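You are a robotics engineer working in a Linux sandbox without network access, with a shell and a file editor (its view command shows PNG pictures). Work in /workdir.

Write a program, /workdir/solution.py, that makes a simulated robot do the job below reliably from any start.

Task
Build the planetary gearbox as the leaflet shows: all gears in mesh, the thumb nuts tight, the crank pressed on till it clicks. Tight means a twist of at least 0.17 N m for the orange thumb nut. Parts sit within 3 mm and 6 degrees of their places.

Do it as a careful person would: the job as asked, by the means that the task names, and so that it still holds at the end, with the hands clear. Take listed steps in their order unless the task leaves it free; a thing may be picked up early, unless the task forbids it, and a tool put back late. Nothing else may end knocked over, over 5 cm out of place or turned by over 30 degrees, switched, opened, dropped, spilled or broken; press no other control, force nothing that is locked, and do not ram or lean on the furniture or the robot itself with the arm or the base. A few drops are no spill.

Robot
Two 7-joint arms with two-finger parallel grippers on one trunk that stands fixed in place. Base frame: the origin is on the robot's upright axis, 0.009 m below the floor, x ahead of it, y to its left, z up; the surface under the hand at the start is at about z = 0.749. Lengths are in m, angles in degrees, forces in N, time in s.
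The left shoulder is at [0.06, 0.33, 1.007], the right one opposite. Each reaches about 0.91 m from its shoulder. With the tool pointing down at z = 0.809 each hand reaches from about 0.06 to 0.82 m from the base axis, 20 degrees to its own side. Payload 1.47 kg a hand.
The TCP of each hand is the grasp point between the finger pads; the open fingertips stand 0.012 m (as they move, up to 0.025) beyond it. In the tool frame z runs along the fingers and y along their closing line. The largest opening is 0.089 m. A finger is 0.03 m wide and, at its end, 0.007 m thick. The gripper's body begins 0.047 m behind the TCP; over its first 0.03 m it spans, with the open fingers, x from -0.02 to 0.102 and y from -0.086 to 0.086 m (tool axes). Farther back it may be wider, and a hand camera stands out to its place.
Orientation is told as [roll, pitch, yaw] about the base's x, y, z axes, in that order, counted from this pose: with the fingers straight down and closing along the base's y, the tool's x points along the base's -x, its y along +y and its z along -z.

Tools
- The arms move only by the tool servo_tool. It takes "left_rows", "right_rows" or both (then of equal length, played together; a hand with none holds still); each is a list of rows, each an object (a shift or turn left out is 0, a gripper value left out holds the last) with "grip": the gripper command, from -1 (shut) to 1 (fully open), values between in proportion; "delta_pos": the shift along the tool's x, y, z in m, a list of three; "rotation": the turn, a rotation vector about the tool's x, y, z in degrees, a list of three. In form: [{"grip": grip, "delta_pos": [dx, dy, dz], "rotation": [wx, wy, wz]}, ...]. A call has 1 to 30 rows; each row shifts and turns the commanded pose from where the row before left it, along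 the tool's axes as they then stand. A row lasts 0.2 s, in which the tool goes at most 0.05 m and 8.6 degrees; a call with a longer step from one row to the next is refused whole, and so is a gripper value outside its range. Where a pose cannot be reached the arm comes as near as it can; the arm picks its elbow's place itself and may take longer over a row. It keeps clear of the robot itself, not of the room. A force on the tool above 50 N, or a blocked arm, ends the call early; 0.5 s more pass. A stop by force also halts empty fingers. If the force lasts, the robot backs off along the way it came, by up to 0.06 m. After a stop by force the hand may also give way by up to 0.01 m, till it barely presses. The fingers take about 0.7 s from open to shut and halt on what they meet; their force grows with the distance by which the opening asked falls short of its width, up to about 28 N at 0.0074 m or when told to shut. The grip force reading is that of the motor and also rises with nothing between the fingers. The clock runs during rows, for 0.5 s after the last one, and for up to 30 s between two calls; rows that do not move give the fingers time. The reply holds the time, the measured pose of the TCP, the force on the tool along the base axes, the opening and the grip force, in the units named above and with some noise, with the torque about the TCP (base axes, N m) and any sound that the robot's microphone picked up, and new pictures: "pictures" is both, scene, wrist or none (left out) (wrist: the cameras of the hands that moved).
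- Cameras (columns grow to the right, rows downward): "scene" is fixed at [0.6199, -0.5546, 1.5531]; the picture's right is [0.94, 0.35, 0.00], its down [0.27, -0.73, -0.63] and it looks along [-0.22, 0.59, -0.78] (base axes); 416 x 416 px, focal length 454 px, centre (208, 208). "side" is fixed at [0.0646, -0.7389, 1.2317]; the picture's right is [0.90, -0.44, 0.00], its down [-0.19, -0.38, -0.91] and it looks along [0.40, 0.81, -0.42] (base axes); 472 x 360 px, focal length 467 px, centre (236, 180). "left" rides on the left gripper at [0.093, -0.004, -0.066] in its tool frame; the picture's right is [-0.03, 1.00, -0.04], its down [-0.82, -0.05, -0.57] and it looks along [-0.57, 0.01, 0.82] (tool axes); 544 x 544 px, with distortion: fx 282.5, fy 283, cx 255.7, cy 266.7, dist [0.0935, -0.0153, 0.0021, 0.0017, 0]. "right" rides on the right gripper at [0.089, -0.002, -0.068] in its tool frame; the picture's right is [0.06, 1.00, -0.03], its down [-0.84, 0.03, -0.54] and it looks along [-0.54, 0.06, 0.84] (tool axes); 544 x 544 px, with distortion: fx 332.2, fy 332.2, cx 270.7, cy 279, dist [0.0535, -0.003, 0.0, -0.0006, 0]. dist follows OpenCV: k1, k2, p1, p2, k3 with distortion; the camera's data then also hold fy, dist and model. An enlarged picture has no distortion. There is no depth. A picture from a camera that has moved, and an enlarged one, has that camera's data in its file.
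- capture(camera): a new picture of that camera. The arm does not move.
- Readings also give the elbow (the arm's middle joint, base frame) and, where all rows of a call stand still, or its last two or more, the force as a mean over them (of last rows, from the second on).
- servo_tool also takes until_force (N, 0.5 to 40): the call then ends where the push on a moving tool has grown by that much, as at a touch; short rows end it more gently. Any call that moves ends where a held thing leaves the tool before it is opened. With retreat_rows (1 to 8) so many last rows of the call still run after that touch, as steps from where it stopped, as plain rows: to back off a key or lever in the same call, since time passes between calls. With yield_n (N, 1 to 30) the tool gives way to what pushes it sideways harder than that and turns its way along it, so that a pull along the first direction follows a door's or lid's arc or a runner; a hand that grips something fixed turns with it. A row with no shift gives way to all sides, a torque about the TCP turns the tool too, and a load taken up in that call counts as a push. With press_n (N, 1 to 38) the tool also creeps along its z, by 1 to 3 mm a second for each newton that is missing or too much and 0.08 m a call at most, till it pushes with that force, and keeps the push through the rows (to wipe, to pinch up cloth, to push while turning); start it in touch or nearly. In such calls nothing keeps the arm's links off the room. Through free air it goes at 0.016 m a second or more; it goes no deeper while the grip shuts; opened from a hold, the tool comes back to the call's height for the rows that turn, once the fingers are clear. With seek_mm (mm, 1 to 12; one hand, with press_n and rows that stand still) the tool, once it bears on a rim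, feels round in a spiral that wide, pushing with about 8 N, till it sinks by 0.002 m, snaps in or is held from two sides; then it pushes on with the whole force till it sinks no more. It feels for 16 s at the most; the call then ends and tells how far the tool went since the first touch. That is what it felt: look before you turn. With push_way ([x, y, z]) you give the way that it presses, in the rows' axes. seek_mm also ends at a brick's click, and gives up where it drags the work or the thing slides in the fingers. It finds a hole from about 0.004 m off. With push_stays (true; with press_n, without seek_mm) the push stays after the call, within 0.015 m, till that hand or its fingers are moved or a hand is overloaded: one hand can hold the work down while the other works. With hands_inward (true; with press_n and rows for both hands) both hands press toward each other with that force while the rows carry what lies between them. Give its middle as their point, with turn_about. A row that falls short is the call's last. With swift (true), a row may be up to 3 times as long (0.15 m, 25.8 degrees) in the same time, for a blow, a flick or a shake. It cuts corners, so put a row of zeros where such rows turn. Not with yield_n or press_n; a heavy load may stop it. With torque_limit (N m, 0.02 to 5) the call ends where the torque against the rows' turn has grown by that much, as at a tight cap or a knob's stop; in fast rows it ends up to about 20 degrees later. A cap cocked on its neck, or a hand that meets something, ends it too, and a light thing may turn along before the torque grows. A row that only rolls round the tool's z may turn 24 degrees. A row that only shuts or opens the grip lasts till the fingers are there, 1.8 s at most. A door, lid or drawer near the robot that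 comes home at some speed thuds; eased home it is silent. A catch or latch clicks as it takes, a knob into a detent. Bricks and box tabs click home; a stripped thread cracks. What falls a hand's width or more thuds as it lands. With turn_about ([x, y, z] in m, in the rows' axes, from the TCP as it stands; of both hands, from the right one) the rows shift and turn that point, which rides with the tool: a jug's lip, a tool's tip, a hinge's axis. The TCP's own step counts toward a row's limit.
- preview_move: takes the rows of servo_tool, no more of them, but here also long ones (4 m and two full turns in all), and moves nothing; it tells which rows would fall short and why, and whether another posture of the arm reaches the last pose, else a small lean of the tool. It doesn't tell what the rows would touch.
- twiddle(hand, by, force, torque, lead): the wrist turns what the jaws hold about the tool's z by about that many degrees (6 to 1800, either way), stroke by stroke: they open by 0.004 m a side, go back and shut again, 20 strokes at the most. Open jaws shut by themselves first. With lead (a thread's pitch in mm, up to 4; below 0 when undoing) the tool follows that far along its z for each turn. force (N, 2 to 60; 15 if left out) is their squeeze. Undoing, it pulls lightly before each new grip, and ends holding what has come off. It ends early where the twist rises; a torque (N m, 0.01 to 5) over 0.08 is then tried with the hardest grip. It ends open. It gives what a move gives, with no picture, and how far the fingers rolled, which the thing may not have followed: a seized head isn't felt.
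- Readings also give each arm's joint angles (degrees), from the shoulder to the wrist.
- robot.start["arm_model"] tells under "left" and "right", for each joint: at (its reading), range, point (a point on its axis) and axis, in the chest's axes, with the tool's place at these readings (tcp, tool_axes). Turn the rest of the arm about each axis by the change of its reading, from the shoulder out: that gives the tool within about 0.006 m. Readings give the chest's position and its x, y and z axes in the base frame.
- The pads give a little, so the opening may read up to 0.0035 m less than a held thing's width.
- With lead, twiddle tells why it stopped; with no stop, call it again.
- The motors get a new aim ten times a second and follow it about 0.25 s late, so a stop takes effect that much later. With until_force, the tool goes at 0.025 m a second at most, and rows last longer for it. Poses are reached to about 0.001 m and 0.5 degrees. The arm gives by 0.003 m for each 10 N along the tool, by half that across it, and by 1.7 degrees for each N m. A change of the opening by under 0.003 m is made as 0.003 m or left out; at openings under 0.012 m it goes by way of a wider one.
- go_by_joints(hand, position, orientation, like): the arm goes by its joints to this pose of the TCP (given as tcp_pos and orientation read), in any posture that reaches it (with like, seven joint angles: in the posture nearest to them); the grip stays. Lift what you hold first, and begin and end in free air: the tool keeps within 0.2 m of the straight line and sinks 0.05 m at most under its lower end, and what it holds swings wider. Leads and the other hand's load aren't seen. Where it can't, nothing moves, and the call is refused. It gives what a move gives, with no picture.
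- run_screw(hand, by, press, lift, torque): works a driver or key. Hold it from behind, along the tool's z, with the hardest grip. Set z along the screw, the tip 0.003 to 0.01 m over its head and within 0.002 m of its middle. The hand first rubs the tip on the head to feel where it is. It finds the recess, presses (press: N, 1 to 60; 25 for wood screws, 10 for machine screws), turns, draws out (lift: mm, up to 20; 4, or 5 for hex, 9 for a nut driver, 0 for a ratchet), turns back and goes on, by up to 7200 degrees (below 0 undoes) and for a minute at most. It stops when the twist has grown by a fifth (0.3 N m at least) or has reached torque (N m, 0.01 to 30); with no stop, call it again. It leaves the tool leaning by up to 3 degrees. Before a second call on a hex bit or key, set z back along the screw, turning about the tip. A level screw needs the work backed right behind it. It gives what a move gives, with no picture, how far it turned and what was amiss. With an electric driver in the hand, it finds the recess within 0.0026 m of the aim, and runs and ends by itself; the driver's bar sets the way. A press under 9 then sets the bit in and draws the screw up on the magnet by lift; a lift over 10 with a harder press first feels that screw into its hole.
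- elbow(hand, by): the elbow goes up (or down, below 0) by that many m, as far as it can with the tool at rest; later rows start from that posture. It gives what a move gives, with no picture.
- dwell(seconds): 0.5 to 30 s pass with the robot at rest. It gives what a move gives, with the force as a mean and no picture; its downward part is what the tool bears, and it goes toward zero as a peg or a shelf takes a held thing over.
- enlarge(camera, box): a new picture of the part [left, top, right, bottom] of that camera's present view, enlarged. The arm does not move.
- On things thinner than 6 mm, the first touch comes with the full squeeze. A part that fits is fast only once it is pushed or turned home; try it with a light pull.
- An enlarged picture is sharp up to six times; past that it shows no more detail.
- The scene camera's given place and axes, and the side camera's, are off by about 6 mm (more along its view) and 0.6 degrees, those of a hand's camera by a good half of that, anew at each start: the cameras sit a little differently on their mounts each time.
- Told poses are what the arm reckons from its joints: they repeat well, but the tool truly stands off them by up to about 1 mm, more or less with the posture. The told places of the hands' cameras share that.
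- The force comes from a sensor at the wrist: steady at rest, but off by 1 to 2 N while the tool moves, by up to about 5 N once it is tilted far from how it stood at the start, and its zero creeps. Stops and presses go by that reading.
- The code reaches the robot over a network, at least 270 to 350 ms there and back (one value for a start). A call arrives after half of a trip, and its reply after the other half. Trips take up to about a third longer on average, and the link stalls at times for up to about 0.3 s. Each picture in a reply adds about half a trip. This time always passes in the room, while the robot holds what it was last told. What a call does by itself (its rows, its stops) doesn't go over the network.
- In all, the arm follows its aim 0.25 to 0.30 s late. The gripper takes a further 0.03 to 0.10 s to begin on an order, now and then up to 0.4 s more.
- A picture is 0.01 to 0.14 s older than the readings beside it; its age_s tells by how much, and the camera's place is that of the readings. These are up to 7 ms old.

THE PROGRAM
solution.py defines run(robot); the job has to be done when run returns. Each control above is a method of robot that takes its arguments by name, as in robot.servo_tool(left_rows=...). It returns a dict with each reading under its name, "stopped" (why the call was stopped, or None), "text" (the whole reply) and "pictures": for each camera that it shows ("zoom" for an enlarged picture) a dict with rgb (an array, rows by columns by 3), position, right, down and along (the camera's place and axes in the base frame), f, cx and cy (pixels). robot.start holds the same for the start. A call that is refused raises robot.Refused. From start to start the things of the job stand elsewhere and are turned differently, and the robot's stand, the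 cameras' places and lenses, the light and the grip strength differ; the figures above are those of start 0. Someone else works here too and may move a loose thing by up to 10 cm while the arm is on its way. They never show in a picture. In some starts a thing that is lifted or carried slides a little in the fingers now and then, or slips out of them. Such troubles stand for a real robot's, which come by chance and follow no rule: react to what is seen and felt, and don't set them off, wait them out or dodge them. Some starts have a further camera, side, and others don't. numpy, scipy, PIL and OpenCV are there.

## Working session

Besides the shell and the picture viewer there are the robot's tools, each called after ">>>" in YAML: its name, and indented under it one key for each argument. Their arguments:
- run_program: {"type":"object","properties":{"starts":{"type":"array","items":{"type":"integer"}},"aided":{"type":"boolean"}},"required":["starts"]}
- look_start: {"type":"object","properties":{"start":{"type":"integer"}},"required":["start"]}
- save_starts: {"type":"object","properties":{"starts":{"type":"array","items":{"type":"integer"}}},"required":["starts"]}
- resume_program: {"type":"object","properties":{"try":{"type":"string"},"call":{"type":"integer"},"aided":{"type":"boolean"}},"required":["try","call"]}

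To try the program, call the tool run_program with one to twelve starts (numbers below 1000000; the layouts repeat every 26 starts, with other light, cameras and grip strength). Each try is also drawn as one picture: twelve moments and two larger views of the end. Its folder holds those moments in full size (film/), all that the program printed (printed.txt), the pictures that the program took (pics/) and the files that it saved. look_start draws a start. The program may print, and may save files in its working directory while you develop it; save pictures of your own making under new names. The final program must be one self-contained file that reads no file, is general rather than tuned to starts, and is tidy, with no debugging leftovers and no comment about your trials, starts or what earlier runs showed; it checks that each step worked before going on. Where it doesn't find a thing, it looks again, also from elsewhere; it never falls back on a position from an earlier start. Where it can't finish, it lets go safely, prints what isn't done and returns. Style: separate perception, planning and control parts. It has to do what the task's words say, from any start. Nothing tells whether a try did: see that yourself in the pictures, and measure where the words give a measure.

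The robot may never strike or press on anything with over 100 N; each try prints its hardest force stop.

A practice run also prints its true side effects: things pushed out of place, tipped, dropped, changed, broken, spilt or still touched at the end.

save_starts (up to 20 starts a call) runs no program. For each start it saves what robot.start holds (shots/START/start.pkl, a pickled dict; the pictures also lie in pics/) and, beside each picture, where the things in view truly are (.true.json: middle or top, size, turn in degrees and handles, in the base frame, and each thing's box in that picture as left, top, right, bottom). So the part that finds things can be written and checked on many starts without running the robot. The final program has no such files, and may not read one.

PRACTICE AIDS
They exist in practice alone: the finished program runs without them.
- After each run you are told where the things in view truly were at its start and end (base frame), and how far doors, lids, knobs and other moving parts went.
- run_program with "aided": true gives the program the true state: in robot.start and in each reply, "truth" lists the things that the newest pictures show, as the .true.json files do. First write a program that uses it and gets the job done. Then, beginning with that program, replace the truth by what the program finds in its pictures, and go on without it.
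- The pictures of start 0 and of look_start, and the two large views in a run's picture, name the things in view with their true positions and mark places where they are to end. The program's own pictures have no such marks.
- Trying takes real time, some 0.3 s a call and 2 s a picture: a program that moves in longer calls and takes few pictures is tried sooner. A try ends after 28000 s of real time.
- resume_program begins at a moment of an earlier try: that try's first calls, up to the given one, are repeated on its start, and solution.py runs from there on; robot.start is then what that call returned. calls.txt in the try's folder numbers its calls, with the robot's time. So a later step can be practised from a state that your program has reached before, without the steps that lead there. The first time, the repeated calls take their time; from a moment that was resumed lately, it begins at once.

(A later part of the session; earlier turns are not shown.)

```bash
cd /workdir && cat src/50_reach.py src/60_plan.py src/65_leaflet.py
```

```text
# ----------------------------------------------------------------------------------------------------------------
# Planning: what an arm reaches
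# ----------------------------------------------------------------------------------------------------------------

ROW_SHIFT, ROW_TURN = 0.04, 7.5


def hand_pose(point, yaw, lean=0.0):
    """The tool at a point with its camera looking toward yaw; a lean swings the fingers toward the camera's side."""
    return level(point, yaw) @ turn(y=lean) @ FINGERS_DOWN


class Reach:
    """An arm seen as a shoulder, an elbow above the line to the wrist, and a wrist that can't turn all round."""

    UPPER_ARM, FOREARM, WRIST_OFFSET, HAND, GIRTH = 0.2977, 0.3512, 0.076, 0.247, 0.055

    def __init__(self, shoulder):
        self.shoulder = shoulder

    def bearing(self, point):
        return heading(point - self.shoulder)

    def distance(self, point):
        return length((point - self.shoulder)[:2])

    def coordinates(self, pose):
        """Place, lean (a rotation vector) and twist, which is 0 with the camera away from the shoulder."""
        lean = swing(-UP, pose[:3, 2])
        return np.r_[place_of(pose), lean, wrap(yaw_of(turn(*-lean) @ pose) - self.bearing(place_of(pose)))]

    def pose_at(self, coordinates):
        point, lean, twist = coordinates[:3], coordinates[3:6], coordinates[6]
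        return shift(point) @ turn(*lean) @ hand_pose(0, twist + self.bearing(point) + 180)

    def joints(self, pose):
        """The places of the elbow, of the wrist's joint and of the top of the hand."""
        along = pose[:3, 2]
        top = place_of(pose) - self.HAND * along
        wrist = top - self.WRIST_OFFSET * unit(np.cross(along, toward(self.bearing(top) + 90)))
        span = np.clip(length(wrist - self.shoulder), 0.1, self.UPPER_ARM + self.FOREARM)
        out = (span ** 2 + self.UPPER_ARM ** 2 - self.FOREARM ** 2) / (2 * span)
        line = unit(wrist - self.shoulder)
        rise = np.sqrt(max(self.UPPER_ARM ** 2 - out ** 2, 0)) * unit(UP - line * line[2])
        return self.shoulder + out * line + rise, wrist, top

    def strain(self, pose):
        """0 for an easy pose, 1 or more near a limit and infinite beyond it."""
        _, wrist, top = self.joints(pose)
        along, bearing = pose[:3, 2], self.bearing(top)
        sideways, inward = (np.degrees(np.arcsin(along @ toward(bearing + angle))) for angle in (90, 180))
        shares = np.array([(length(wrist - self.shoulder) - 0.59) / 0.045,
                           (0.3 - self.distance(top)) / 0.08,
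                           (abs(self.coordinates(pose)[6]) + abs(sideways) - 125) / 33,
                           (abs(sideways) - 5) / 35, (inward - 10) / 25])
        return np.inf if shares.max() > 1 else (np.maximum(shares, 0) ** 2).sum()

    def ease(self, point):
        """The strain of working straight down on a point."""
        return self.strain(hand_pose(point + 0.03 * UP, self.bearing(point) + 180))

    def line(self, start, end, step=ROW_SHIFT):
        """The poses of the rows that lead from one pose to another."""
        first, last = self.coordinates(start), self.coordinates(end)
        count = max(1, int(np.ceil(length(last[:3] - first[:3]) / step - 1e-6)))
        while True:
            poses = [self.pose_at(stage) for stage in np.linspace(first, last, count + 1)]
            widest = max(length(turn_of(inverse(before) @ after)) for before, after in itertools.pairwise(poses))
            if widest <= ROW_TURN:
                return poses[1:]
            count = int(np.ceil(count * widest / ROW_TURN))


# ----------------------------------------------------------------------------------------------------------------
# Planning: grasps, places to set things down, viewpoints and routes
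# ----------------------------------------------------------------------------------------------------------------

Grasp = namedtuple('Grasp', 'tool width cost')  # tool is the hand's pose in the frame of the part
Transfer = namedtuple('Transfer', 'cost reach grasp opening goal')

STRAIGHT, LEANING, FOR_RIGHTING = (0,), (0, 15, 25, 35, 45, -15), (-10, -17)
WIDEST_LEAN = 57


def grasps_over(floor, posed, hold, leans, slides):
    """The ways to shut the jaws on a hold with their closing line level and their tips just at a floor.
    posed is the part's pose above the plane from which the floor is counted."""
    contacts = apply(posed, [np.r_[hold.at, z] * MM for z in np.linspace(hold.low, hold.high, 8)])
    tip, lines = fingertip(hold.width * MM), np.array(hold.lines) @ posed[:3, :3].T
    for yaw, lean in itertools.product(heading(lines[np.abs(lines[:, 2]) < 0.135]) - 90, leans):
        axes, found = hand_pose(0, yaw, lean), []
        for slide in slides if lean or tilt_of(posed) > 1 else (0,):
            point = contacts.mean(axis=0) + slide * toward(yaw)
            point[2] = floor + 15 * MM * abs(axes[2, 0])
            tool = placed(axes, point - tip * axes[:3, 2])
            local = apply(inverse(tool), contacts)
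            bite = np.minimum(15 * MM - np.abs(local[:, 0]), tip - local[:, 2]).max()
            if bite > 2.5 * MM:
                cost = hold.drawback + 4 * MM / bite + abs(lean) / 50
                found.append(Grasp(inverse(posed) @ tool, hold.width * MM, cost))
        yield from sorted(found, key=lambda grasp: grasp.cost)[:None if tilt_of(posed) > 1 else 1]


def grasps(part, leans, to_fit=False, shallow=False):
    """The ways to take a part: square to it unless it is much tilted, and square to the bench unless it is level.
    The pads go as low as they may, or, if shallow grasps are asked for as well, less far."""
    tilt, slides = tilt_of(part.pose), np.arange(-16, 17, 4 if shallow else 2) * MM
    on_floor = shift(-np.r_[part.middle[:2], part.bottom]) @ part.pose
    for hold, short in itertools.product(HOLDS[part.shape], np.array([0, 2.5, 6, 10, 15, 20] if shallow else [0])):
        if tilt < 50 and not (to_fit and hold.drawback):
            yield from grasps_over((hold.low + short) * MM, np.eye(4), hold, leans, slides)
        if tilt > 8 and not to_fit:
            yield from grasps_over((1.6 + short) * MM, on_floor, hold, leans, slides)


def poised(shape, attitude, grasp):
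    """The pose over the origin in which to let go of a part that is turned and held so, as low as the fingers
    allow; and how far the part then falls."""
    foot = apply(attitude, shape.corners)[:, 2].min()
    fingers = apply(attitude @ grasp.tool, box_corners(hand_boxes(grasp.width)))[:, 2].min() - 1 * MM
    return shift(-np.r_[apply(attitude, shape.middle)[:2], min(foot, fingers)]) @ attitude, max(foot - fingers, 0.0)


def facing(tool, mount, point, distance, slant):
    """The tool moved so that its camera has a point at this distance, and at this angle toward the fingers."""
    return shift(point - apply(tool, place_of(mount) + distance * turn(y=-slant)[:3, 2])) @ tool


def lean_of(tool):
    return np.degrees(np.arctan2(tool[2, 0], -tool[2, 2]))


class Planner:
    def __init__(self, bench, reaches):
        self.bench, self.reaches = bench, reaches
        self.failures = []

    def wariness(self, reach, tool):
        """The cost of a pose for being like one in which something went wrong."""
        return sum(max(0.0, 1 - length(turn_of(inverse(pose) @ tool)) / 50)
                   for failed, pose in self.failures
                   if failed is reach and length((place_of(pose) - place_of(tool))[:2]) < 0.03)

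    def obstacles(self, but=None):
        """Points on everything that stands on the bench, and the room to be left round each."""
        parts = np.vstack([np.empty((0, 3))] + [part.cloud for part in self.bench.parts if part is not but])
        return np.vstack([parts, self.bench.clutter]), np.r_[np.zeros(len(parts)), [12 * MM] * len(self.bench.clutter)]

    def clearance(self, reach, tool, boxes, obstacles):
        """How far the hand's boxes and the forearm keep from the obstacles and the bench; fingers may skim it."""
        points, room = obstacles
        slack = np.where(boxes[:, 1, 2] > -0.005, 0, 3 * MM)
        middles, halves = boxes.mean(axis=1), np.ptp(boxes, axis=1) / 2
        undersides = apply(tool, middles)[:, 2] - halves @ np.abs(tool[2, :3]) - slack
        gaps = [0.03 * (undersides.min() > self.bench.table), undersides[slack > 0].min() - self.bench.table]
        close = (np.abs(points[:, :2] - tool[:2, 3]).max(axis=1) < 0.22) & (points[:, 2] > undersides.min() - 0.04)
        local, heights, local_room = apply(inverse(tool), points[close]), points[close, 2], room[close]
        for middle, half, underside, margin in zip(middles, halves, undersides, slack):
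            tall = heights > underside - 0.04
            distances = length(np.maximum(np.abs(local[tall] - middle) - half, 0)) - local_room[tall]
            gaps.append(distances.min(initial=1) - margin)
        joints = (*reach.joints(tool), apply(tool, [0, 0, -0.2]))
        lowest = min(joint[2] for joint in joints) - reach.GIRTH
        tall = points[points[:, 2] > lowest - 0.03]
        gaps += [distance_to_segment(tall, *link).min(initial=1) - reach.GIRTH for link in itertools.pairwise(joints)]
        return min(*gaps, lowest - self.bench.table)

    def crowding(self, reach, tool, gap, obstacles):
        clearance = self.clearance(reach, tool, hand_boxes(gap), obstacles)
        return (3 * MM / clearance) ** 2 if clearance > 1 * MM else np.inf

    def picks(self, part, options):
        """The workable ways to pick a part up, as transfers without a goal, the cheapest first."""
        obstacles, found = self.obstacles(but=part), []
        own = part.cloud, np.zeros(len(part.shape.cloud))
        for grasp, reach in itertools.product(options, self.reaches):
            tool = part.pose @ grasp.tool
            cost = grasp.cost + reach.strain(tool)
            if cost < np.inf and self.clearance(reach, tool, hand_boxes(grasp.width + 6 * MM), own) > 1 * MM:
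                for spare, penalty in ((14 * MM, 0.0), (7 * MM, 0.4)):
                    crowding = self.crowding(reach, tool, grasp.width + spare, obstacles)
                    total = cost + crowding + penalty + self.wariness(reach, tool)
                    found.append(Transfer(total, reach, grasp, grasp.width + spare, None))
                    if crowding < 0.4:
                        break
        return sorted((pick for pick in found if pick.cost < np.inf), key=lambda pick: pick.cost)

    def cheapest(self, part, transfers):
        """The best of the transfers, counting what it takes to put the part at the goal; None if none will do."""
        obstacles, known, best = self.obstacles(but=part), {}, None
        for transfer in sorted(transfers, key=lambda transfer: transfer.cost):
            if best and transfer.cost >= best.cost:
                break
            reach, tool, gap = transfer.reach, transfer.goal @ transfer.grasp.tool, transfer.grasp.width + LETTING_GO
            key = reach, gap, (tool.round(4) + 0.0).tobytes()
            if key not in known:
                known[key] = reach.strain(tool)
                if known[key] < np.inf:
                    known[key] += self.crowding(reach, tool, gap, obstacles) + self.wariness(reach, tool)
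            if transfer.cost + known[key] < (best.cost if best else np.inf):
                best = transfer._replace(cost=transfer.cost + known[key])
        return best

    def fitting(self, part, goals):
        """The transfer that takes a part straight to one of the goals."""
        picks = self.picks(part, grasps(part, STRAIGHT, to_fit=True)) if part.upright else []
        return self.cheapest(part, [
            pick._replace(goal=goal, cost=pick.cost + abs(wrap(yaw_of(goal) - yaw_of(part.pose))) / 1000)
            for pick, goal in itertools.product(picks, goals)])

    def free_spots(self, part, destination):
        """Free places from which an arm can take a part on to its destination, each with a cost."""
        low, high, table = BENCH_LOW, BENCH_HIGH, self.bench.table
        grid = np.mgrid[low[0]:high[0]:0.01, low[1]:high[1]:0.01].reshape(2, -1).T
        room = cKDTree(self.obstacles(but=part)[0][:, :2]).query(grid)[0] - part.shape.radius
        usable = (self.bench.margin(grid) > min(part.shape.radius, 0.04)) & (room > 8 * MM)
        spots = np.c_[grid, np.full(len(grid), table), 0.015 / room][usable]
        for spot in thinned(spots[np.argsort(spots[:, 3])], [0.06, 0.06, 1, np.inf]):
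            onward = min(reach.ease(spot[:3]) + reach.ease(destination) for reach in self.reaches)
            if onward < np.inf:
                yield spot[:3], spot[3] + 2 * onward + length(spot[:3] - part.middle)

    def relay(self, part, destination):
        """The transfer that sets a part down where it is handier: upright if it is nearly so, else as it lies."""
        attitude = turn(z=yaw_of(part.pose)) if tilt_of(part.pose) < 50 else part.pose
        picks = self.picks(part, grasps(part, LEANING, shallow=self.bench.is_astray(part)))
        spots, transfers = list(self.free_spots(part, destination)), []
        for pick in [pick for reach in self.reaches for pick in [pick for pick in picks if pick.reach is reach][:4]]:
            rest, fall = poised(part.shape, attitude, pick.grasp)
            for (spot, cost), yaw in itertools.product(spots, range(-150, 181, 30)):
                goal = level(spot, yaw) @ rest
                cost += abs(yaw) / 500 + fall / (3 * MM) + 1 - goal[:3, 2] @ toward(pick.reach.bearing(spot))
                transfers.append(pick._replace(goal=goal, cost=pick.cost + cost))
        return self.cheapest(part, transfers)

    def righting(self, part, destination):
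        """The transfer that turns a lying part so nearly upright that it settles on its foot."""
        spots, transfers = list(self.free_spots(part, destination)), []
        crosswise = [grasp for grasp in grasps(part, FOR_RIGHTING) if abs(grasp.tool[2, 1]) < 0.5]
        picks = {(pick.reach, pick.grasp.tool.tobytes()): pick for pick in reversed(self.picks(part, crosswise))}
        for pick in picks.values():
            axis = pick.grasp.tool[2, :3]
            short = np.degrees(np.arctan2(axis[0], -axis[2])) % 360 - WIDEST_LEAN
            tool = hand_pose(0, 180, WIDEST_LEAN + min(short, 0))
            rest, fall = poised(part.shape, tool @ inverse(pick.grasp.tool), pick.grasp)
            if short < 125 and fall < 8 * MM:
                transfers += [pick._replace(goal=level(spot, pick.reach.bearing(spot) + aside) @ rest,
                                            cost=pick.cost + cost + max(short, 0) / 20 + fall / (3 * MM))
                              for (spot, cost), aside in itertools.product(spots, (0, -12, 12))]
        return self.cheapest(part, transfers)

    def handier(self, part, destination):
        lies_free = not part.upright and not self.bench.is_astray(part)
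        return (lies_free and self.righting(part, destination)) or self.relay(part, destination)

    def awkwardness(self, base_pose):
        """The strain of working over the studs of a base that stands so."""
        studs = apply(base_pose, [np.r_[polar(STUD_CIRCLE, angle), STUD_TOP + 30] * MM for angle in THIRDS])
        return sum(min(reach.ease(stud) for reach in self.reaches) for stud in studs)

    def nearer_base(self):
        """Where the base should stand for the arms to reach all its studs, if that isn't where it is; and the parts
        that are in its way."""
        base, options = self.bench.base, []
        if self.awkwardness(base.pose) < 0.5:
            return None, []
        clouds = {part: part.cloud[:, :2] for part in self.bench.near(base.middle, 0.2, base)}
        for distance, angle in itertools.product((0.01, 0.02, 0.03, 0.04, 0.06, 0.08), range(100, 261, 20)):
            point = place_of(base.pose) + distance * toward(angle)
            if length((self.bench.clutter - point)[:, :2]).min(initial=1) > BASE.footprint + 0.02:
                blocking = [part for part, cloud in clouds.items()
                            if length(cloud - point[:2]).min() < BASE.footprint + 0.012]
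                for yaw in (0, -20, 20):
                    goal = level(point, yaw_of(base.pose) + yaw)
                    effort = (distance / 0.07) ** 2 + abs(yaw) / 200 + len(blocking) / 4 + 2 * (distance > 0.045)
                    options.append((self.awkwardness(goal) + effort, goal, blocking))
        return min([(self.awkwardness(base.pose), None, []), *options], key=lambda option: option[0])[1:]

    def swing_room(self, reach, tool, gap, part):
        """How far the hand can roll round a part, back and onward from a pose, in steps of the part's period."""
        obstacles, twist = self.obstacles(but=part), reach.coordinates(tool)[6]

        def is_free(angle):
            pose = tool @ turn(z=angle)
            return abs(twist - angle) < 150 and self.clearance(reach, pose, hand_boxes(gap), obstacles) > 2 * MM

        return [max(itertools.takewhile(is_free, np.arange(1, 11) * way * part.shape.period), key=abs, default=0)
                for way in (-1, 1)]

    def viewpoints(self, reach, mount, point, radius, like, boxes, but=None):
        """Poses from which the hand's camera looks steeply down on a ball, those nearest to a given pose first."""
        obstacles, found = self.obstacles(but), []
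        for extra, lean, yaw in itertools.product((0, 0.05, 0.12), (0, 20, 40), range(-160, 181, 20)):
            distance = max(0.17, 2.4 * radius) + extra
            slant = np.degrees(np.arcsin(radius / distance)) + 4
            tool = hand_pose(0, heading(like[:3, 1]) - 90 + yaw, lean)
            tool = facing(tool, mount, point, distance, slant)
            cost = reach.strain(tool) / 2 + abs(yaw) / 120 + abs(lean - lean_of(like)) / 30 + extra * 8
            if cost < np.inf:
                found.append((cost + self.wariness(reach, tool), tool))
        return (tool for _, tool in sorted(found, key=lambda pair: pair[0])
                if self.clearance(reach, tool, boxes, obstacles) > 15 * MM)

    def round_trip(self, reach, mount, point, boxes):
        """Poses that show the camera a point from all sides and in all parts of its picture."""
        obstacles = self.obstacles()
        for twist, lean, slant, distance in ((-130, 0, 28, 0.21), (-65, 0, 14, 0.19), (0, 25, 35, 0.21),
                                             (0, 0, 25, 0.3), (0, -20, 22, 0.2), (65, 0, 42, 0.24),
                                             (130, 0, 14, 0.19), (130, 0, 40, 0.23)):
            tool = facing(hand_pose(0, reach.bearing(point) + 180 + twist, lean), mount, point, distance, slant)
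            if reach.strain(tool) < np.inf and self.clearance(reach, tool, boxes, obstacles) > 12 * MM:
                yield tool

    def route(self, reach, start, goal, boxes, but=None):
        """The corners of the lowest way up, across and down that keeps clear of everything."""
        obstacles = self.obstacles(but)
        for height in self.bench.table + np.array([0.07, 0.1, 0.13, 0.16, 0.2, 0.25, 0.31, 0.38]):
            first, last = (raised(pose, max(0.0, height - pose[2, 3])) for pose in (start, goal))
            if all(self.clearance(reach, pose, boxes, obstacles) > 12 * MM
                   for pose in (first, *reach.line(first, last, 0.02))):
                break
        return [pose for pose, then in ((first, start), (last, goal)) if pose[2, 3] > then[2, 3] + 1 * MM] + [goal]


# ----------------------------------------------------------------------------------------------------------------
# Planning: the leaflet
# ----------------------------------------------------------------------------------------------------------------

class Seat:
    """Where a part goes: over a point of its host. The heights are those of the part's foot above the bench: at
    entry it meets its pin, at catch it has to be pressed or screwed on, below release the fingers would be in the
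    way, and at height it is home. pin is the shape to aim by, if not the host; yaw tells how to turn the part."""

    def __init__(self, bench, shape, host, at, entry, height, catch=None, release=None, pin=None, yaw=None):
        self.bench, self.shape, self.host, self.at, self.pin = bench, shape, host, np.r_[at, 0] * MM, pin
        self.entry, self.height = entry * MM, height * MM
        self.catch, self.release = (catch or height) * MM, (release or height) * MM
        self.yaw = yaw or (lambda seat: yaw_of(host.pose))
        self.transfer = None

    def at_height(self, height):
        return np.r_[apply(self.host.pose, self.at)[:2], self.bench.table + height]

    @property
    def point(self):
        return self.at_height(self.height)

    @property
    def guide(self):
        return Part(self.pin, shift(self.at_height(self.entry - self.pin.height))) if self.pin else self.host

    @property
    def hover(self):
        """The height at which a held part is clear of the studs and doesn't hide its pin."""
        return max(STUD_TOP * MM + 0.02, self.entry + 0.03)

    def goals(self):
        return [level(self.at_height(self.release), self.yaw(self) + angle)
                for angle in range(0, 360, self.shape.period % 360 or 15)]

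    def yaw_near(self, yaw):
        """The turn of the part that fits and is nearest to a given one."""
        if self.shape in (BEARING, SPACER, NUT, CRANK):
            return yaw
        return yaw + wrap(self.yaw(self) - yaw, self.shape.period)

    def way_in(self, yaw, start):
        """The poses through which the part goes down from a height. A planet's teeth have next to no room at the
        ring's wall, so it dips into the ring a little nearer to the middle."""
        inward = 1.2 * MM * toward(heading(self.bench.base.middle - self.point))
        points, dip = [self.at_height(start)], 33 * MM
        if self.shape is PLANET and start > dip + 2 * MM:
            points = [points[0] + inward, self.at_height(dip) + inward, self.at_height(dip - 0.5 * MM)]
        return [level(point, yaw) for point in (*points, self.at_height(self.release))]

    def nudges(self):
        """The small changes of aim to try, one after the other, till the part goes in."""
        twist = np.degrees(1 * MM / self.shape.footprint) if self.shape.period in (30, 120) else 0
        return [np.eye(4)] + [level(radius * MM * toward(angle), side * twist)
                              for radius, angles in ((1.0, (0, 180, 90, 270)), (1.8, (45, 225, 135, 315)))
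                              for angle, side in zip(angles, (1, -1, -0.5, 0.5))]

    def holds(self, part):
        """Whether a part is home."""
        miss, yaw = place_of(part.pose) - self.point, yaw_of(part.pose)
        return (length(miss[:2]) < 4 * MM and abs(miss[2]) < 1.5 * MM and tilt_of(part.pose) < 4
                and (self.shape not in (RING, BRIDGE) or abs(self.yaw_near(yaw) - yaw) < 4))

    def has_caught(self, part):
        """Whether a part sits on the pin and has yet to be pressed or screwed home."""
        miss = place_of(part.pose) - self.point
        return (self.catch > self.height and length(miss[:2]) < 5 * MM and tilt_of(part.pose) < 15
                and -3 * MM < miss[2] < self.catch - self.height + 2 * MM)

    def occupant(self):
        return next((part for part in self.bench.loose(self.shape) if self.holds(part) or self.has_caught(part)), None)


def planet_yaw(seat):
    """The turn that puts a planet's tooth into a gap of the ring, which has three times as many."""
    ring = seat.bench.fitted(RING)[0].pose
    direction = heading(seat.point - place_of(ring))
    return direction + 3 * (yaw_of(ring) - direction)


def sun_yaw(seat):
    """The turn that gives the sun a gap for each planet's nearest tooth."""
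    yaws = [15 + 2 * heading(planet.middle - seat.point) - yaw_of(planet.pose) for planet in seat.bench.fitted(PLANET)]
    return heading(sum(toward(12 * yaw) for yaw in yaws)) / 12


def leaflet(bench):
    """The seats in the leaflet's order."""
    base, shaft_top = bench.base, 80.2
    pins, studs = ([polar(radius, angle) for angle in THIRDS] for radius in (PLANET_CIRCLE, STUD_CIRCLE))
    yield Seat(bench, BEARING, base, AXIS, PIN_TOP, 14.3, catch=38, pin=PIN)
    yield Seat(bench, CARRIER, base, AXIS, PIN_TOP, 15.3, pin=PIN)
    carrier = bench.fitted(CARRIER)[0]
    yield from (Seat(bench, BEARING, carrier, pin, 34.2, 24.6, catch=31) for pin in pins)
    yield Seat(bench, RING, base, AXIS, STUD_TOP, 14.2)
    for bearing in [bearing for bearing in bench.fitted(BEARING) if bearing.host is carrier]:
        yield Seat(bench, PLANET, bearing, AXIS, 38.2, 26.1, yaw=planet_yaw)
    yield Seat(bench, SUN, base, AXIS, PIN_TOP, 24, pin=PIN, yaw=sun_yaw)
    sun = bench.fitted(SUN)[0]
    yield from (Seat(bench, SPACER, base, stud, STUD_TOP, 38.2, pin=STUD) for stud in studs)
    yield Seat(bench, BRIDGE, base, AXIS, shaft_top, 56.1)
    yield Seat(bench, BEARING, sun, AXIS, shaft_top, 60.1, catch=78, release=65, pin=PIN)
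    yield from (Seat(bench, NUT, base, stud, STUD_TOP, 65.3, catch=71, pin=STUD) for stud in studs)
    yield Seat(bench, CRANK, sun, AXIS, shaft_top, 70.1, catch=71.1, pin=PIN)
```

```bash
cd /workdir && cat src/70_control.py src/75_scout.py
```

```text
# ----------------------------------------------------------------------------------------------------------------
# Control: one arm with its gripper and camera
# ----------------------------------------------------------------------------------------------------------------

TOUCH, CREEP = 2.2, 1.2 * MM  # the force that counts as a touch, and the row's length while feeling for it


class Setback(Exception):
    """A step didn't go as planned; it may be tried anew."""


# held is the part's pose in the tool frame, refuge a pose on the bench in which it can be set down.
Load = namedtuple('Load', 'part held width refuge')


def camera_pose(picture):
    pose = shift(picture['position'])
    axes = np.transpose([picture[axis] for axis in ('right', 'down', 'along')])
    pose[:3, :3] = Rotation.from_matrix(axes).as_matrix()
    return pose


def grip_row(gap):
    return {'grip': float(min(2 * gap / FULL_GAP - 1, 1))}


def rows_along(start, poses):
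    """The rows through some poses, and the pose in which they truly end, for the robot rounds each row."""
    rows = []
    for pose in poses:
        step = inverse(start) @ pose
        move, rotation = place_of(step).round(4), turn_of(step).round(2)
        rows.append({'delta_pos': move.tolist(), 'rotation': rotation.tolist()})
        start = start @ shift(move) @ turn(*rotation)
    return rows, start


class Arm:
    """aim is the commanded pose, from which each row starts, and pose the measured one."""

    def __init__(self, robot, side):
        self.robot, self.side = robot, side
        start = robot.start
        self.reach = Reach(start['chest position'] + np.array(start['arm_model'][side]['point'][0]))
        self.outward = np.sign(self.reach.shoulder[1])
        self.pose = self.force = self.twist = self.gap = self.clicked = self.angles = None
        self.read(start)
        self.aim = self.pose
        self.lens = start['pictures'][side]
        self.mount = inverse(self.pose) @ camera_pose(self.lens)
        self.mount_error = np.eye(4)
        self.table = None
        self.load = None

    @property
    def height(self):
        return self.pose[2, 3]

    @property
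    def holding(self):
        return self.load is not None and self.gap > self.load.width - 4 * MM

    @property
    def is_wound_up(self):
        """Whether the shoulder has turned so far against its limits that the elbow hangs out to one side."""
        return abs(np.sin(self.angles[1]) * np.sin(self.angles[2])) > 0.65

    def check_load(self):
        if self.load and not self.holding:
            raise Setback(f'the {self.load.part.shape.name} has left the fingers')

    def read(self, reply):
        orientation = Rotation.from_euler('xyz', reply[f'{self.side}_orientation'], degrees=True)
        self.pose = shift(reply[f'{self.side}_tcp_pos']) @ turn(*orientation.as_rotvec(degrees=True)) @ FINGERS_DOWN
        self.force, self.twist = np.array(reply[f'{self.side}_wrist_force']), reply[f'{self.side}_wrist_torque'][2]
        self.gap, self.angles = reply[f'{self.side}_finger_gap'], np.radians(reply[f'{self.side}_joint angles'])
        self.clicked = any(sound in reply['text'] for sound in ('snap', 'click'))
        return reply

    def send(self, rows, **options):
        return self.read(self.robot.servo_tool(**{f'{self.side}_rows': rows}, **options))

    def follow(self, poses, gap=None, **options):
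        """Sets the fingers if asked, and goes through the poses, one to a row. Tells whether it got to the last."""
        for first in range(0, len(poses), 29):
            rows, end = rows_along(self.aim, poses[first:first + 29])
            reply = self.send(rows if gap is None else [grip_row(gap), *rows], **options)
            lag = inverse(end) @ self.pose
            is_short = length(place_of(lag)) > 3 * MM or length(turn_of(lag)) > 1
            if reply['stopped'] or (is_short and 'out of reach' in reply['text']):
                self.aim = self.pose
                self.check_load()
                return False
            share = np.clip(length(place_of(lag)) / (8 * MM), 0.1, 1) * (length(self.force) < TOUCH)
            self.aim = end @ shift(share * place_of(lag)) @ turn(*share * turn_of(lag))
            self.check_load()
        return True

    def move(self, *goals, step=ROW_SHIFT, **options):
        legs = itertools.pairwise([self.aim, *goals])
        return self.follow([pose for leg in legs for pose in self.reach.line(*leg, step)], **options)

    def roll(self, start, angle, **options):
        """Goes to a pose close by and rolls round the tool's axis from there."""
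        angles = np.linspace(0, angle, int(np.ceil(abs(angle) / 23)) + 1)
        return self.follow([start @ turn(z=stage) for stage in angles], **options)

    def lower(self, goal, force=TOUCH, step=CREEP):
        """Goes down to a pose, or till something pushes back. Tells whether it got there."""
        arrived = self.move(goal, step=step, until_force=force)
        if not arrived:
            self.aim = raised(goal, self.height - goal[2, 3])
        return arrived

    def sink(self, goal, beyond=2.5 * MM):
        """Eases down to a pose and a little beyond, giving way to a push from the side, till it gets no further.
        Tells how far above the pose it ends."""
        below = raised(goal, -beyond)
        for _ in range(15):
            before = self.height
            if self.lower(below) or not goal[2, 3] + 1 * MM < self.height < before - 0.3 * MM:
                break
            below = shift(0.15 * MM * self.force * [1, 1, 0]) @ below
        return self.height - goal[2, 3]

    def press(self, height, force):
        """Pushes straight down till something clicks, the tool meets a stop near this height or the force is
        reached. Under load the arm would swing away from its shoulder and tilt, so each step aims against that."""
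        start, inward, sunk = self.aim, -toward(self.reach.bearing(place_of(self.pose))), 0.0
        for _ in range(40):
            before, pushed = self.height, self.force[2]
            step = min(3 * MM if before < height + 3 * MM else 4 * MM, (force + 3 - pushed) * 0.4 * MM)
            aside = 0.4 * max(step - sunk - 1 * MM, 0) * inward
            aside += 0.15 * MM * self.force + 0.5 * (place_of(start) - place_of(self.pose))
            righted = turn(*0.7 * turn_of(start @ inverse(self.pose))) @ self.aim
            went = self.follow([placed(righted, place_of(self.aim) + np.r_[aside[:2], -step])])
            sunk = before - self.height
            home = self.height < height + (1.2 if sunk < 0.5 * MM else 0.1) * MM and self.force[2] > pushed + 2.5
            if home or not went or self.clicked or self.force[2] > force:
                return

    def unwind_to(self, pose):
        """Goes by the joints to a pose straight ahead of the shoulder, and so into the posture with the elbow up."""
        orientation = Rotation.from_matrix((pose @ FINGERS_DOWN)[:3, :3]).as_euler('xyz', degrees=True)
        try:
            self.read(self.robot.go_by_joints(hand=self.side, position=place_of(pose).tolist(),
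                                              orientation=orientation.tolist(), like=[0, 20, 0, 68, 0, 92, 0]))
        except self.robot.Refused:
            self.read(self.robot.elbow(hand=self.side, by=0.2))
        self.aim = self.pose

    def back_off(self, goal):
        """Leaves a contact for a pose close by. The robot halts a move as the contact ends, so it is asked again."""
        return any(self.move(goal, step=8 * MM) for _ in range(3))

    def open_to(self, gap):
        if abs(gap - self.gap) > 2 * MM or self.load:
            self.send([grip_row(gap)])
        self.load = None

    def shut(self):
        self.send([grip_row(0)])

    def boxes(self):
        """The hand and what it holds as boxes in the tool frame."""
        boxes = hand_boxes(round(self.gap, 3))
        if self.load:
            corners = apply(self.load.held, self.load.part.shape.corners)
            boxes = np.concatenate([boxes, [[corners.min(axis=0), corners.max(axis=0)]]])
        return boxes

    def look(self, point=None, radius=None):
        """A view of all that the camera sees, or of a ball about a point."""
        size = np.array(self.lens['rgb'].shape[1::-1])
        centre, half = size / 2, size.min() / 2
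        if point is not None:
            local = apply(inverse(self.pose @ self.mount @ self.mount_error), point)
            slope = local[:2] / max(local[2], 0.02)
            bulge = np.polyval([self.lens['dist'][1], self.lens['dist'][0], 1], min(slope @ slope, 1))
            half = np.clip(self.lens['f'] * bulge * radius / max(local[2], 0.02), half / 6, half)
            centre = np.clip([self.lens['cx'], self.lens['cy']] + self.lens['f'] * bulge * slope, half, size - half)
        box = np.clip(np.r_[centre - half, centre + half], 0, np.r_[size, size])
        picture = self.robot.enlarge(camera=self.side, box=box.tolist())['pictures']['zoom']
        told = camera_pose(picture)
        self.pose = told @ inverse(self.mount)
        return View(picture['rgb'], told @ self.mount_error, picture['f'], (picture['cx'], picture['cy']),
                    Part(hand_shape(round(self.gap / MM)), self.pose))


# ----------------------------------------------------------------------------------------------------------------
# Control: the two arms, of which one works while the other waits at its side
# ----------------------------------------------------------------------------------------------------------------

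ALOFT = 1.12


class Crew:
    def __init__(self, robot):
        self.bench = Bench()
        self.arms = [Arm(robot, side) for side in ('left', 'right')]
        self.planner = Planner(self.bench, [arm.reach for arm in self.arms])
        self.arm = None

    def park(self, arm):
        self.go_aloft(arm, hand_pose([0.3, 0.5 * arm.outward, ALOFT], 150 * arm.outward))

    def go_aloft(self, arm, pose):
        """Takes an arm to a pose above everything, drawing it in as it rises."""
        for _ in range(3):
            point, stage = place_of(arm.aim), arm.reach.coordinates(arm.aim)
            drawn_in = point - max(0.0, arm.reach.distance(point) - 0.57) * toward(arm.reach.bearing(point))
            stage[:6] = *drawn_in[:2], ALOFT, 0, 0, 0
            way_up = [raised(arm.aim, max(0.0, ALOFT - 0.24 - point[2])), arm.reach.pose_at(stage)]
            if arm.move(*(way_up if point[2] < ALOFT - 0.02 else ()), pose):
                return
        raise Setback('an arm stopped on its way up')

    def call(self, reach):
        """Makes the arm with this reach the working one."""
        arm = next(arm for arm in self.arms if arm.reach is reach)
        if self.arm not in (None, arm):
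            self.park(self.arm)
        if arm.table is not None:
            self.bench.set_table(arm.table)
        self.arm = arm
        return arm

    def fail(self, pose, reason):
        self.planner.failures.append((self.arm.reach, pose))
        raise Setback(reason)

    def unwind(self):
        ahead = hand_pose([0.53, self.arm.reach.shoulder[1], ALOFT], 180)
        self.go_aloft(self.arm, ahead)
        self.arm.unwind_to(shift([0.09, 0, 0]) @ ahead)

    def go(self, pose):
        """Takes the hand to a pose by a clear route. An arm that winds up on the way is unwound and sent again,
        unless it has got there with a load."""
        arm = self.arm
        for last_try in (False, True):
            went = arm.move(*self.planner.route(arm.reach, arm.aim, pose, arm.boxes(), arm.load and arm.load.part))
            if last_try or not arm.is_wound_up or (went and arm.load):
                break
            self.unwind()
        if not went:
            self.fail(pose, 'the arm stopped on its way')

    def go_to_look(self, point, radius, like):
        """Takes the camera to where it sees a ball well, the hand turned much like a given pose, and looks."""
        arm = self.arm
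        poses = self.planner.viewpoints(arm.reach, arm.mount, point, radius, like, arm.boxes(),
                                        arm.load and arm.load.part)
        pose = next(poses, None)
        if pose is None:
            self.fail(like, 'there is no place to look from')
        self.go(pose)
        return arm.look(point, radius)


# ----------------------------------------------------------------------------------------------------------------
# The job: finding things
# ----------------------------------------------------------------------------------------------------------------

SURE, LIKELY = 0.55, 0.45  # the scores from which a fit is believed: of a new part, and of one that is expected

# How far a held part may be from where it is thought to be: three shifts and three turns in the tool's axes.
AS_GRASPED = np.array([0.6 * MM, 0.6 * MM, 0.5 * MM, 0.5, 0.5, 4])
AS_CARRIED = np.array([0.2 * MM, 0.4 * MM, 1.5 * MM, 0.3, 2, 2])
AS_SLID = np.array([1.5 * MM, 1 * MM, 5 * MM, 1, 10, 6])

# Sets of turns and leans of the hand for looking round a spot; each search takes the next set.
SIDES = (((-110, 0), (0, 20), (0, 0), (110, 0)), ((-120, 0), (0, 0), (120, 0)),
         ((-140, 0), (-50, 0), (50, 0), (140, 20)))


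class Scout(Crew):
    def __init__(self, robot):
        super().__init__(robot)
        self.sides = itertools.cycle(SIDES)

    def stations(self):
        return [(arm, hand_pose([x, y * arm.outward, ALOFT], 180, lean)) for arm in self.arms
                for x, y, lean in ((0.4, 0.13, 20), (0.62, 0.13, 35), (0.62, 0.4, 35), (0.4, 0.4, 20))]

    def scan(self, view, tumbled, wanted=None):
        """Looks closely at each patch that may be a missing part. Gives the parts found with their views."""
        bench, found = self.bench, []
        plan = PlanView(view, bench.table)

        def is_in_the_open(patch):
            return bench.margin(patch.middle) > -0.3 and not (tumbled and bench.is_screened(view.eye, patch.middle))

        for tint in (PLAIN, TEAL, YELLOW, RED, WHITE):
            if not any(shape.tint == tint for shape in bench.missing()):
                continue
            for patch in sorted(plan.patches(tint, bench.parts), key=lambda patch: -patch.radius):
                shapes = [shape for shape in bench.missing() if could_be(patch, shape)]
                if shapes and (wanted or is_in_the_open)(patch):
                    close = self.arm.look(patch.middle, 1.25 * patch.radius + 0.025)
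                    shape, fit = identify(close, patch, shapes, bench.table, tumbled, bench.near(patch.middle, 0.1))
                    if fit.score > SURE and bench.add(Part(shape, fit.pose)):
                        found.append((self.arm, bench.parts[-1], close))
        return found

    def survey_from(self, pose, eyes):
        """Scans the part of the bench that is nearer to this station than to the others. Gives a view, the points
        that two views side by side have shown, and the parts found."""
        arm, bench, views = self.arm, self.bench, []
        for side in (-0.025, 0.025):
            self.go_aloft(arm, shift(side * (pose @ arm.mount)[:3, 0]) @ pose)
            views.append(arm.look())
        points, eye = stereo_points(*views), place_of(pose @ arm.mount)
        if bench.table is None:
            bench.table = commonest_height(points) - 5 * MM

        def is_near_and_low(patch):
            heights = points[length((points - patch.middle)[:, :2]) < patch.radius + 0.01, 2] - bench.table
            return (length(eye - patch.middle) < length(eyes - patch.middle).min() + 0.03
                    and len(heights) > 5 and np.median(heights) < 0.04)

        return views[0], points, self.scan(views[1], False, is_near_and_low)

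    def survey(self):
        """Finds the kit and the clutter, and how the cameras sit on the hands."""
        bench, stations, clouds, found = self.bench, self.stations(), [], []
        eyes = np.array([place_of(pose @ arm.mount) for arm, pose in stations])
        for arm in self.arms:
            self.park(arm)
        for arm, pose in stations:
            self.call(arm.reach)
            view, points, parts = self.survey_from(pose, eyes)
            clouds.append((arm, view, points))
            found += parts
        if not bench.all(BEARING):
            raise Setback('the bearings are nowhere to be seen')
        bench.take_stock(np.vstack([points for _, _, points in clouds]))
        for arm in sorted(self.arms, key=lambda arm: arm is not self.arm):
            self.calibrate(self.call(arm.reach))
        self.call(self.arm.reach)
        for arm, part, view in found:
            view.camera = view.camera @ arm.mount_error
            guess = raised(part.pose, bench.table - part.bottom)
            fit = locate(view, part.shape, [guess], 15 * MM, resting(0.1 * MM, 0 if part.upright else 5))
            part.pose = fit.pose if fit.score > SURE else guess
        self.search_all_over(tumbled=False)
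        if not bench.all(BASE):
            raise Setback('the base is nowhere to be seen')
        bench.take_stock(np.vstack([apply(view.camera @ arm.mount_error @ inverse(view.camera), points)
                                    for arm, view, points in clouds]))

    def calibrate(self, arm):
        """Finds how the camera sits on the hand, and the bench's height, by looking at a bearing from all sides."""
        work = (self.bench.all(BASE) + self.bench.parts)[0].middle
        for mark in sorted(self.bench.all(BEARING), key=lambda part: abs(arm.reach.distance(part.middle) - 0.45)
                           + length(part.middle - work) / 2):
            views, points = [], []
            for tool in self.planner.round_trip(arm.reach, arm.mount, mark.middle, arm.boxes()):
                self.go(tool)
                view = arm.look(mark.middle, 0.03)
                fit = locate(view, BEARING, [mark.pose], 16 * MM, resting(0.02))
                if fit.score > SURE:
                    views.append(view)
                    points.append(place_of(fit.pose))
            if len(views) >= 6:
                arm.mount_error, place, scatter = calibrate(views, points)
                if scatter < 3:
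                    arm.table = place[2]
                    return
        raise Setback('a camera could not be calibrated')

    def search_all_over(self, tumbled):
        """Looks for the missing parts from one station after the other."""
        for arm, pose in sorted(self.stations(), key=lambda station: station[0] is not self.arm):
            if self.bench.missing():
                self.go_aloft(self.call(arm.reach), pose)
                self.scan(arm.look(), tumbled)

    def look_round(self, spot, radius, sides):
        """Views of a ball from one side after the other, by the nearer arm, as long as a part is missing."""
        reach = min(self.planner.reaches, key=lambda reach: reach.distance(spot) - 0.1 * (reach is self.arm.reach))
        for yaw, lean in sides:
            if self.bench.missing():
                self.call(reach)
                yield self.go_to_look(spot, radius, hand_pose(0, reach.bearing(spot) + 180 + yaw, lean))

    def search_gearbox(self):
        """Looks for the missing parts on and in the gearbox."""
        bench = self.bench
        views = list(self.look_round(bench.base.middle, 0.115, next(self.sides)))
        self.find_gears()
        for shape in bench.missing():
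            known = bench.near(bench.base.middle, 0.2)
            for point in likely_places(views, shape, known, bench.base):
                fit = fit_freely(views, shape, all_attitudes(shape, point), known)
                if fit.score > SURE and bench.add(Part(shape, right_way_up(shape, fit.pose))):
                    break

    def search(self):
        """Looks for the missing parts: round where they were last seen or else round the gearbox, then all over."""
        bench = self.bench
        spots, bench.last_seen = bench.last_seen or [place_of(bench.base.pose)], []
        if bench.missing() and length(spots - place_of(bench.base.pose)).min() < BASE.footprint + 0.03:
            self.search_gearbox()
        for spot in spots:
            for _ in self.look_round(spot, 0.15, next(self.sides)[::-1]):
                self.scan(self.arm.look(), tumbled=True)
        self.search_all_over(tumbled=True)

    def neighbours(self, part, *left_out):
        """What may hide a part: the things round it and what the hand holds."""
        load = self.arm.load
        held = [Part(load.part.shape, self.arm.pose @ load.held)] if load else []
        return held + [other for other in self.bench.near(part.middle, 0.1, part)
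                       if other not in (load and load.part, *left_out)]

    def refit(self, view, part, radius, turns=False):
        """Moves a part to where a view shows it, if that is near where it was. Tells whether it is."""
        guesses = all_turns(part.shape, part.pose) if turns else [part.pose]
        fit = locate(view, part.shape, guesses, radius, resting(0.1 * MM, 0 if part.upright else 3),
                     self.neighbours(part))
        if fit.score > LIKELY:
            moved = self.bench.base if part is self.bench.landmark else part
            self.bench.put(moved, nearest_alike(part.shape, fit.pose, part.pose) @ inverse(part.pose) @ moved.pose)
        return fit.score > LIKELY

    def find_part(self, part, like):
        """Measures a loose part from close by."""
        view = self.go_to_look(part.middle, part.shape.radius + 12 * MM, like)
        if part is self.bench.base:
            self.find_gearbox()
        elif not (self.refit(view, part, 8 * MM, tilt_of(part.pose) < 5) or self.refit(view, part, 15 * MM, True)):
            self.bench.lose(part, part.middle)
            raise Setback(f'the {part.shape.name} is not where it was')

    def find_gearbox(self):
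        """Measures how the gearbox stands, from where the hand is or else from further off. Gives the view."""
        bench = self.bench
        view = self.arm.look(bench.base.middle, 0.105)
        for yaw in (0, 90, -90, 90):
            if view.frames(bench.landmark.cloud).mean() < 0.6 or yaw:
                view = self.go_to_look(bench.base.middle, 0.105, self.arm.aim)
            if self.refit(view, bench.landmark, 15 * MM, True):
                return view
            self.refit(self.go_to_look(bench.base.middle, 0.16, turn(z=yaw) @ self.arm.aim), bench.landmark, 0.11, True)
        raise Setback('the gearbox is not where it was')

    def find_gears(self):
        """Measures how the gearbox stands and how its open gears are turned."""
        bench, view = self.bench, self.find_gearbox()
        if not bench.fitted(SUN):
            for part in bench.fitted(CARRIER) + bench.fitted(PLANET):
                self.refit(view, part, 2.5 * MM, True)

    def find_pin(self, seat):
        """Measures the pin of a seat from close by, where it can be seen."""
        guide = seat.guide
        view = self.arm.look(seat.at_height(seat.entry - 5 * MM), 0.022)
        fit = locate(view, guide.shape, [guide.pose], 2.5 * MM, np.array([1 * MM, 1 * MM, 0, 0, 0, 0]),
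                     self.neighbours(guide, seat.host))
        if fit.score > SURE:
            self.bench.put(seat.host, shift(place_of(fit.pose) - place_of(guide.pose)) @ seat.host.pose)

    def find_load(self, spread=AS_CARRIED):
        """Measures how the part sits in the fingers."""
        arm = self.arm
        shape, axes, expected = arm.load.part.shape, arm.pose[:3, :3], arm.pose @ arm.load.held
        view = arm.look(apply(expected, shape.middle), shape.radius + 10 * MM)
        others = self.bench.near(place_of(expected), 0.2, arm.load.part)
        fit = refine([view], shape, expected, spread, axes=axes, others=others, radius=2 * MM)
        if fit.score < 0.7:
            pivot = shift(apply(arm.pose, (fingertip(arm.gap) - 4 * MM) * UP))
            guesses = [raised(pivot @ turn(*angle * axes[:, 1]) @ inverse(pivot) @ expected, -drop * MM)
                       for angle, drop in itertools.product((-14, -7, 0, 7, 14), (0, 3, 6))]
            slid = max((refine([view], shape, rough.pose, AS_SLID, expected, axes, others)
                        for rough in search(view, shape, guesses, 6 * MM, others)[:3]), key=lambda fit: fit.score)
            fit = slid if slid.score > fit.score + 0.1 else fit
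        if fit.score < LIKELY:
            raise Setback(f'the {shape.name} sits badly in the fingers')
        arm.load = arm.load._replace(held=inverse(arm.pose) @ fit.pose)

    def inspect(self, part):
        """Measures the place, height and tilt of a part that was just let go, from two sides at least."""
        arm, radius = self.arm, part.shape.radius + 10 * MM
        views = [arm.look(part.middle, radius)]
        for yaw in (0, 60, -120):
            views.append(self.go_to_look(part.middle, radius, turn(z=yaw) @ arm.aim))
            others = self.neighbours(part)
            guesses = all_turns(part.shape, part.pose)
            guess = search(views[-1], part.shape, guesses, (10 if yaw else 3) * MM, others)[0].pose
            fit = refine(views[-2:], part.shape, guess, resting(0.01, 5), others=others, radius=2.5 * MM)
            if fit.score > LIKELY:
                part.pose = nearest_alike(part.shape, fit.pose, part.pose)
                return
        self.bench.lose(part, part.middle)
        raise Setback(f'the {part.shape.name} is not where it was put')
```

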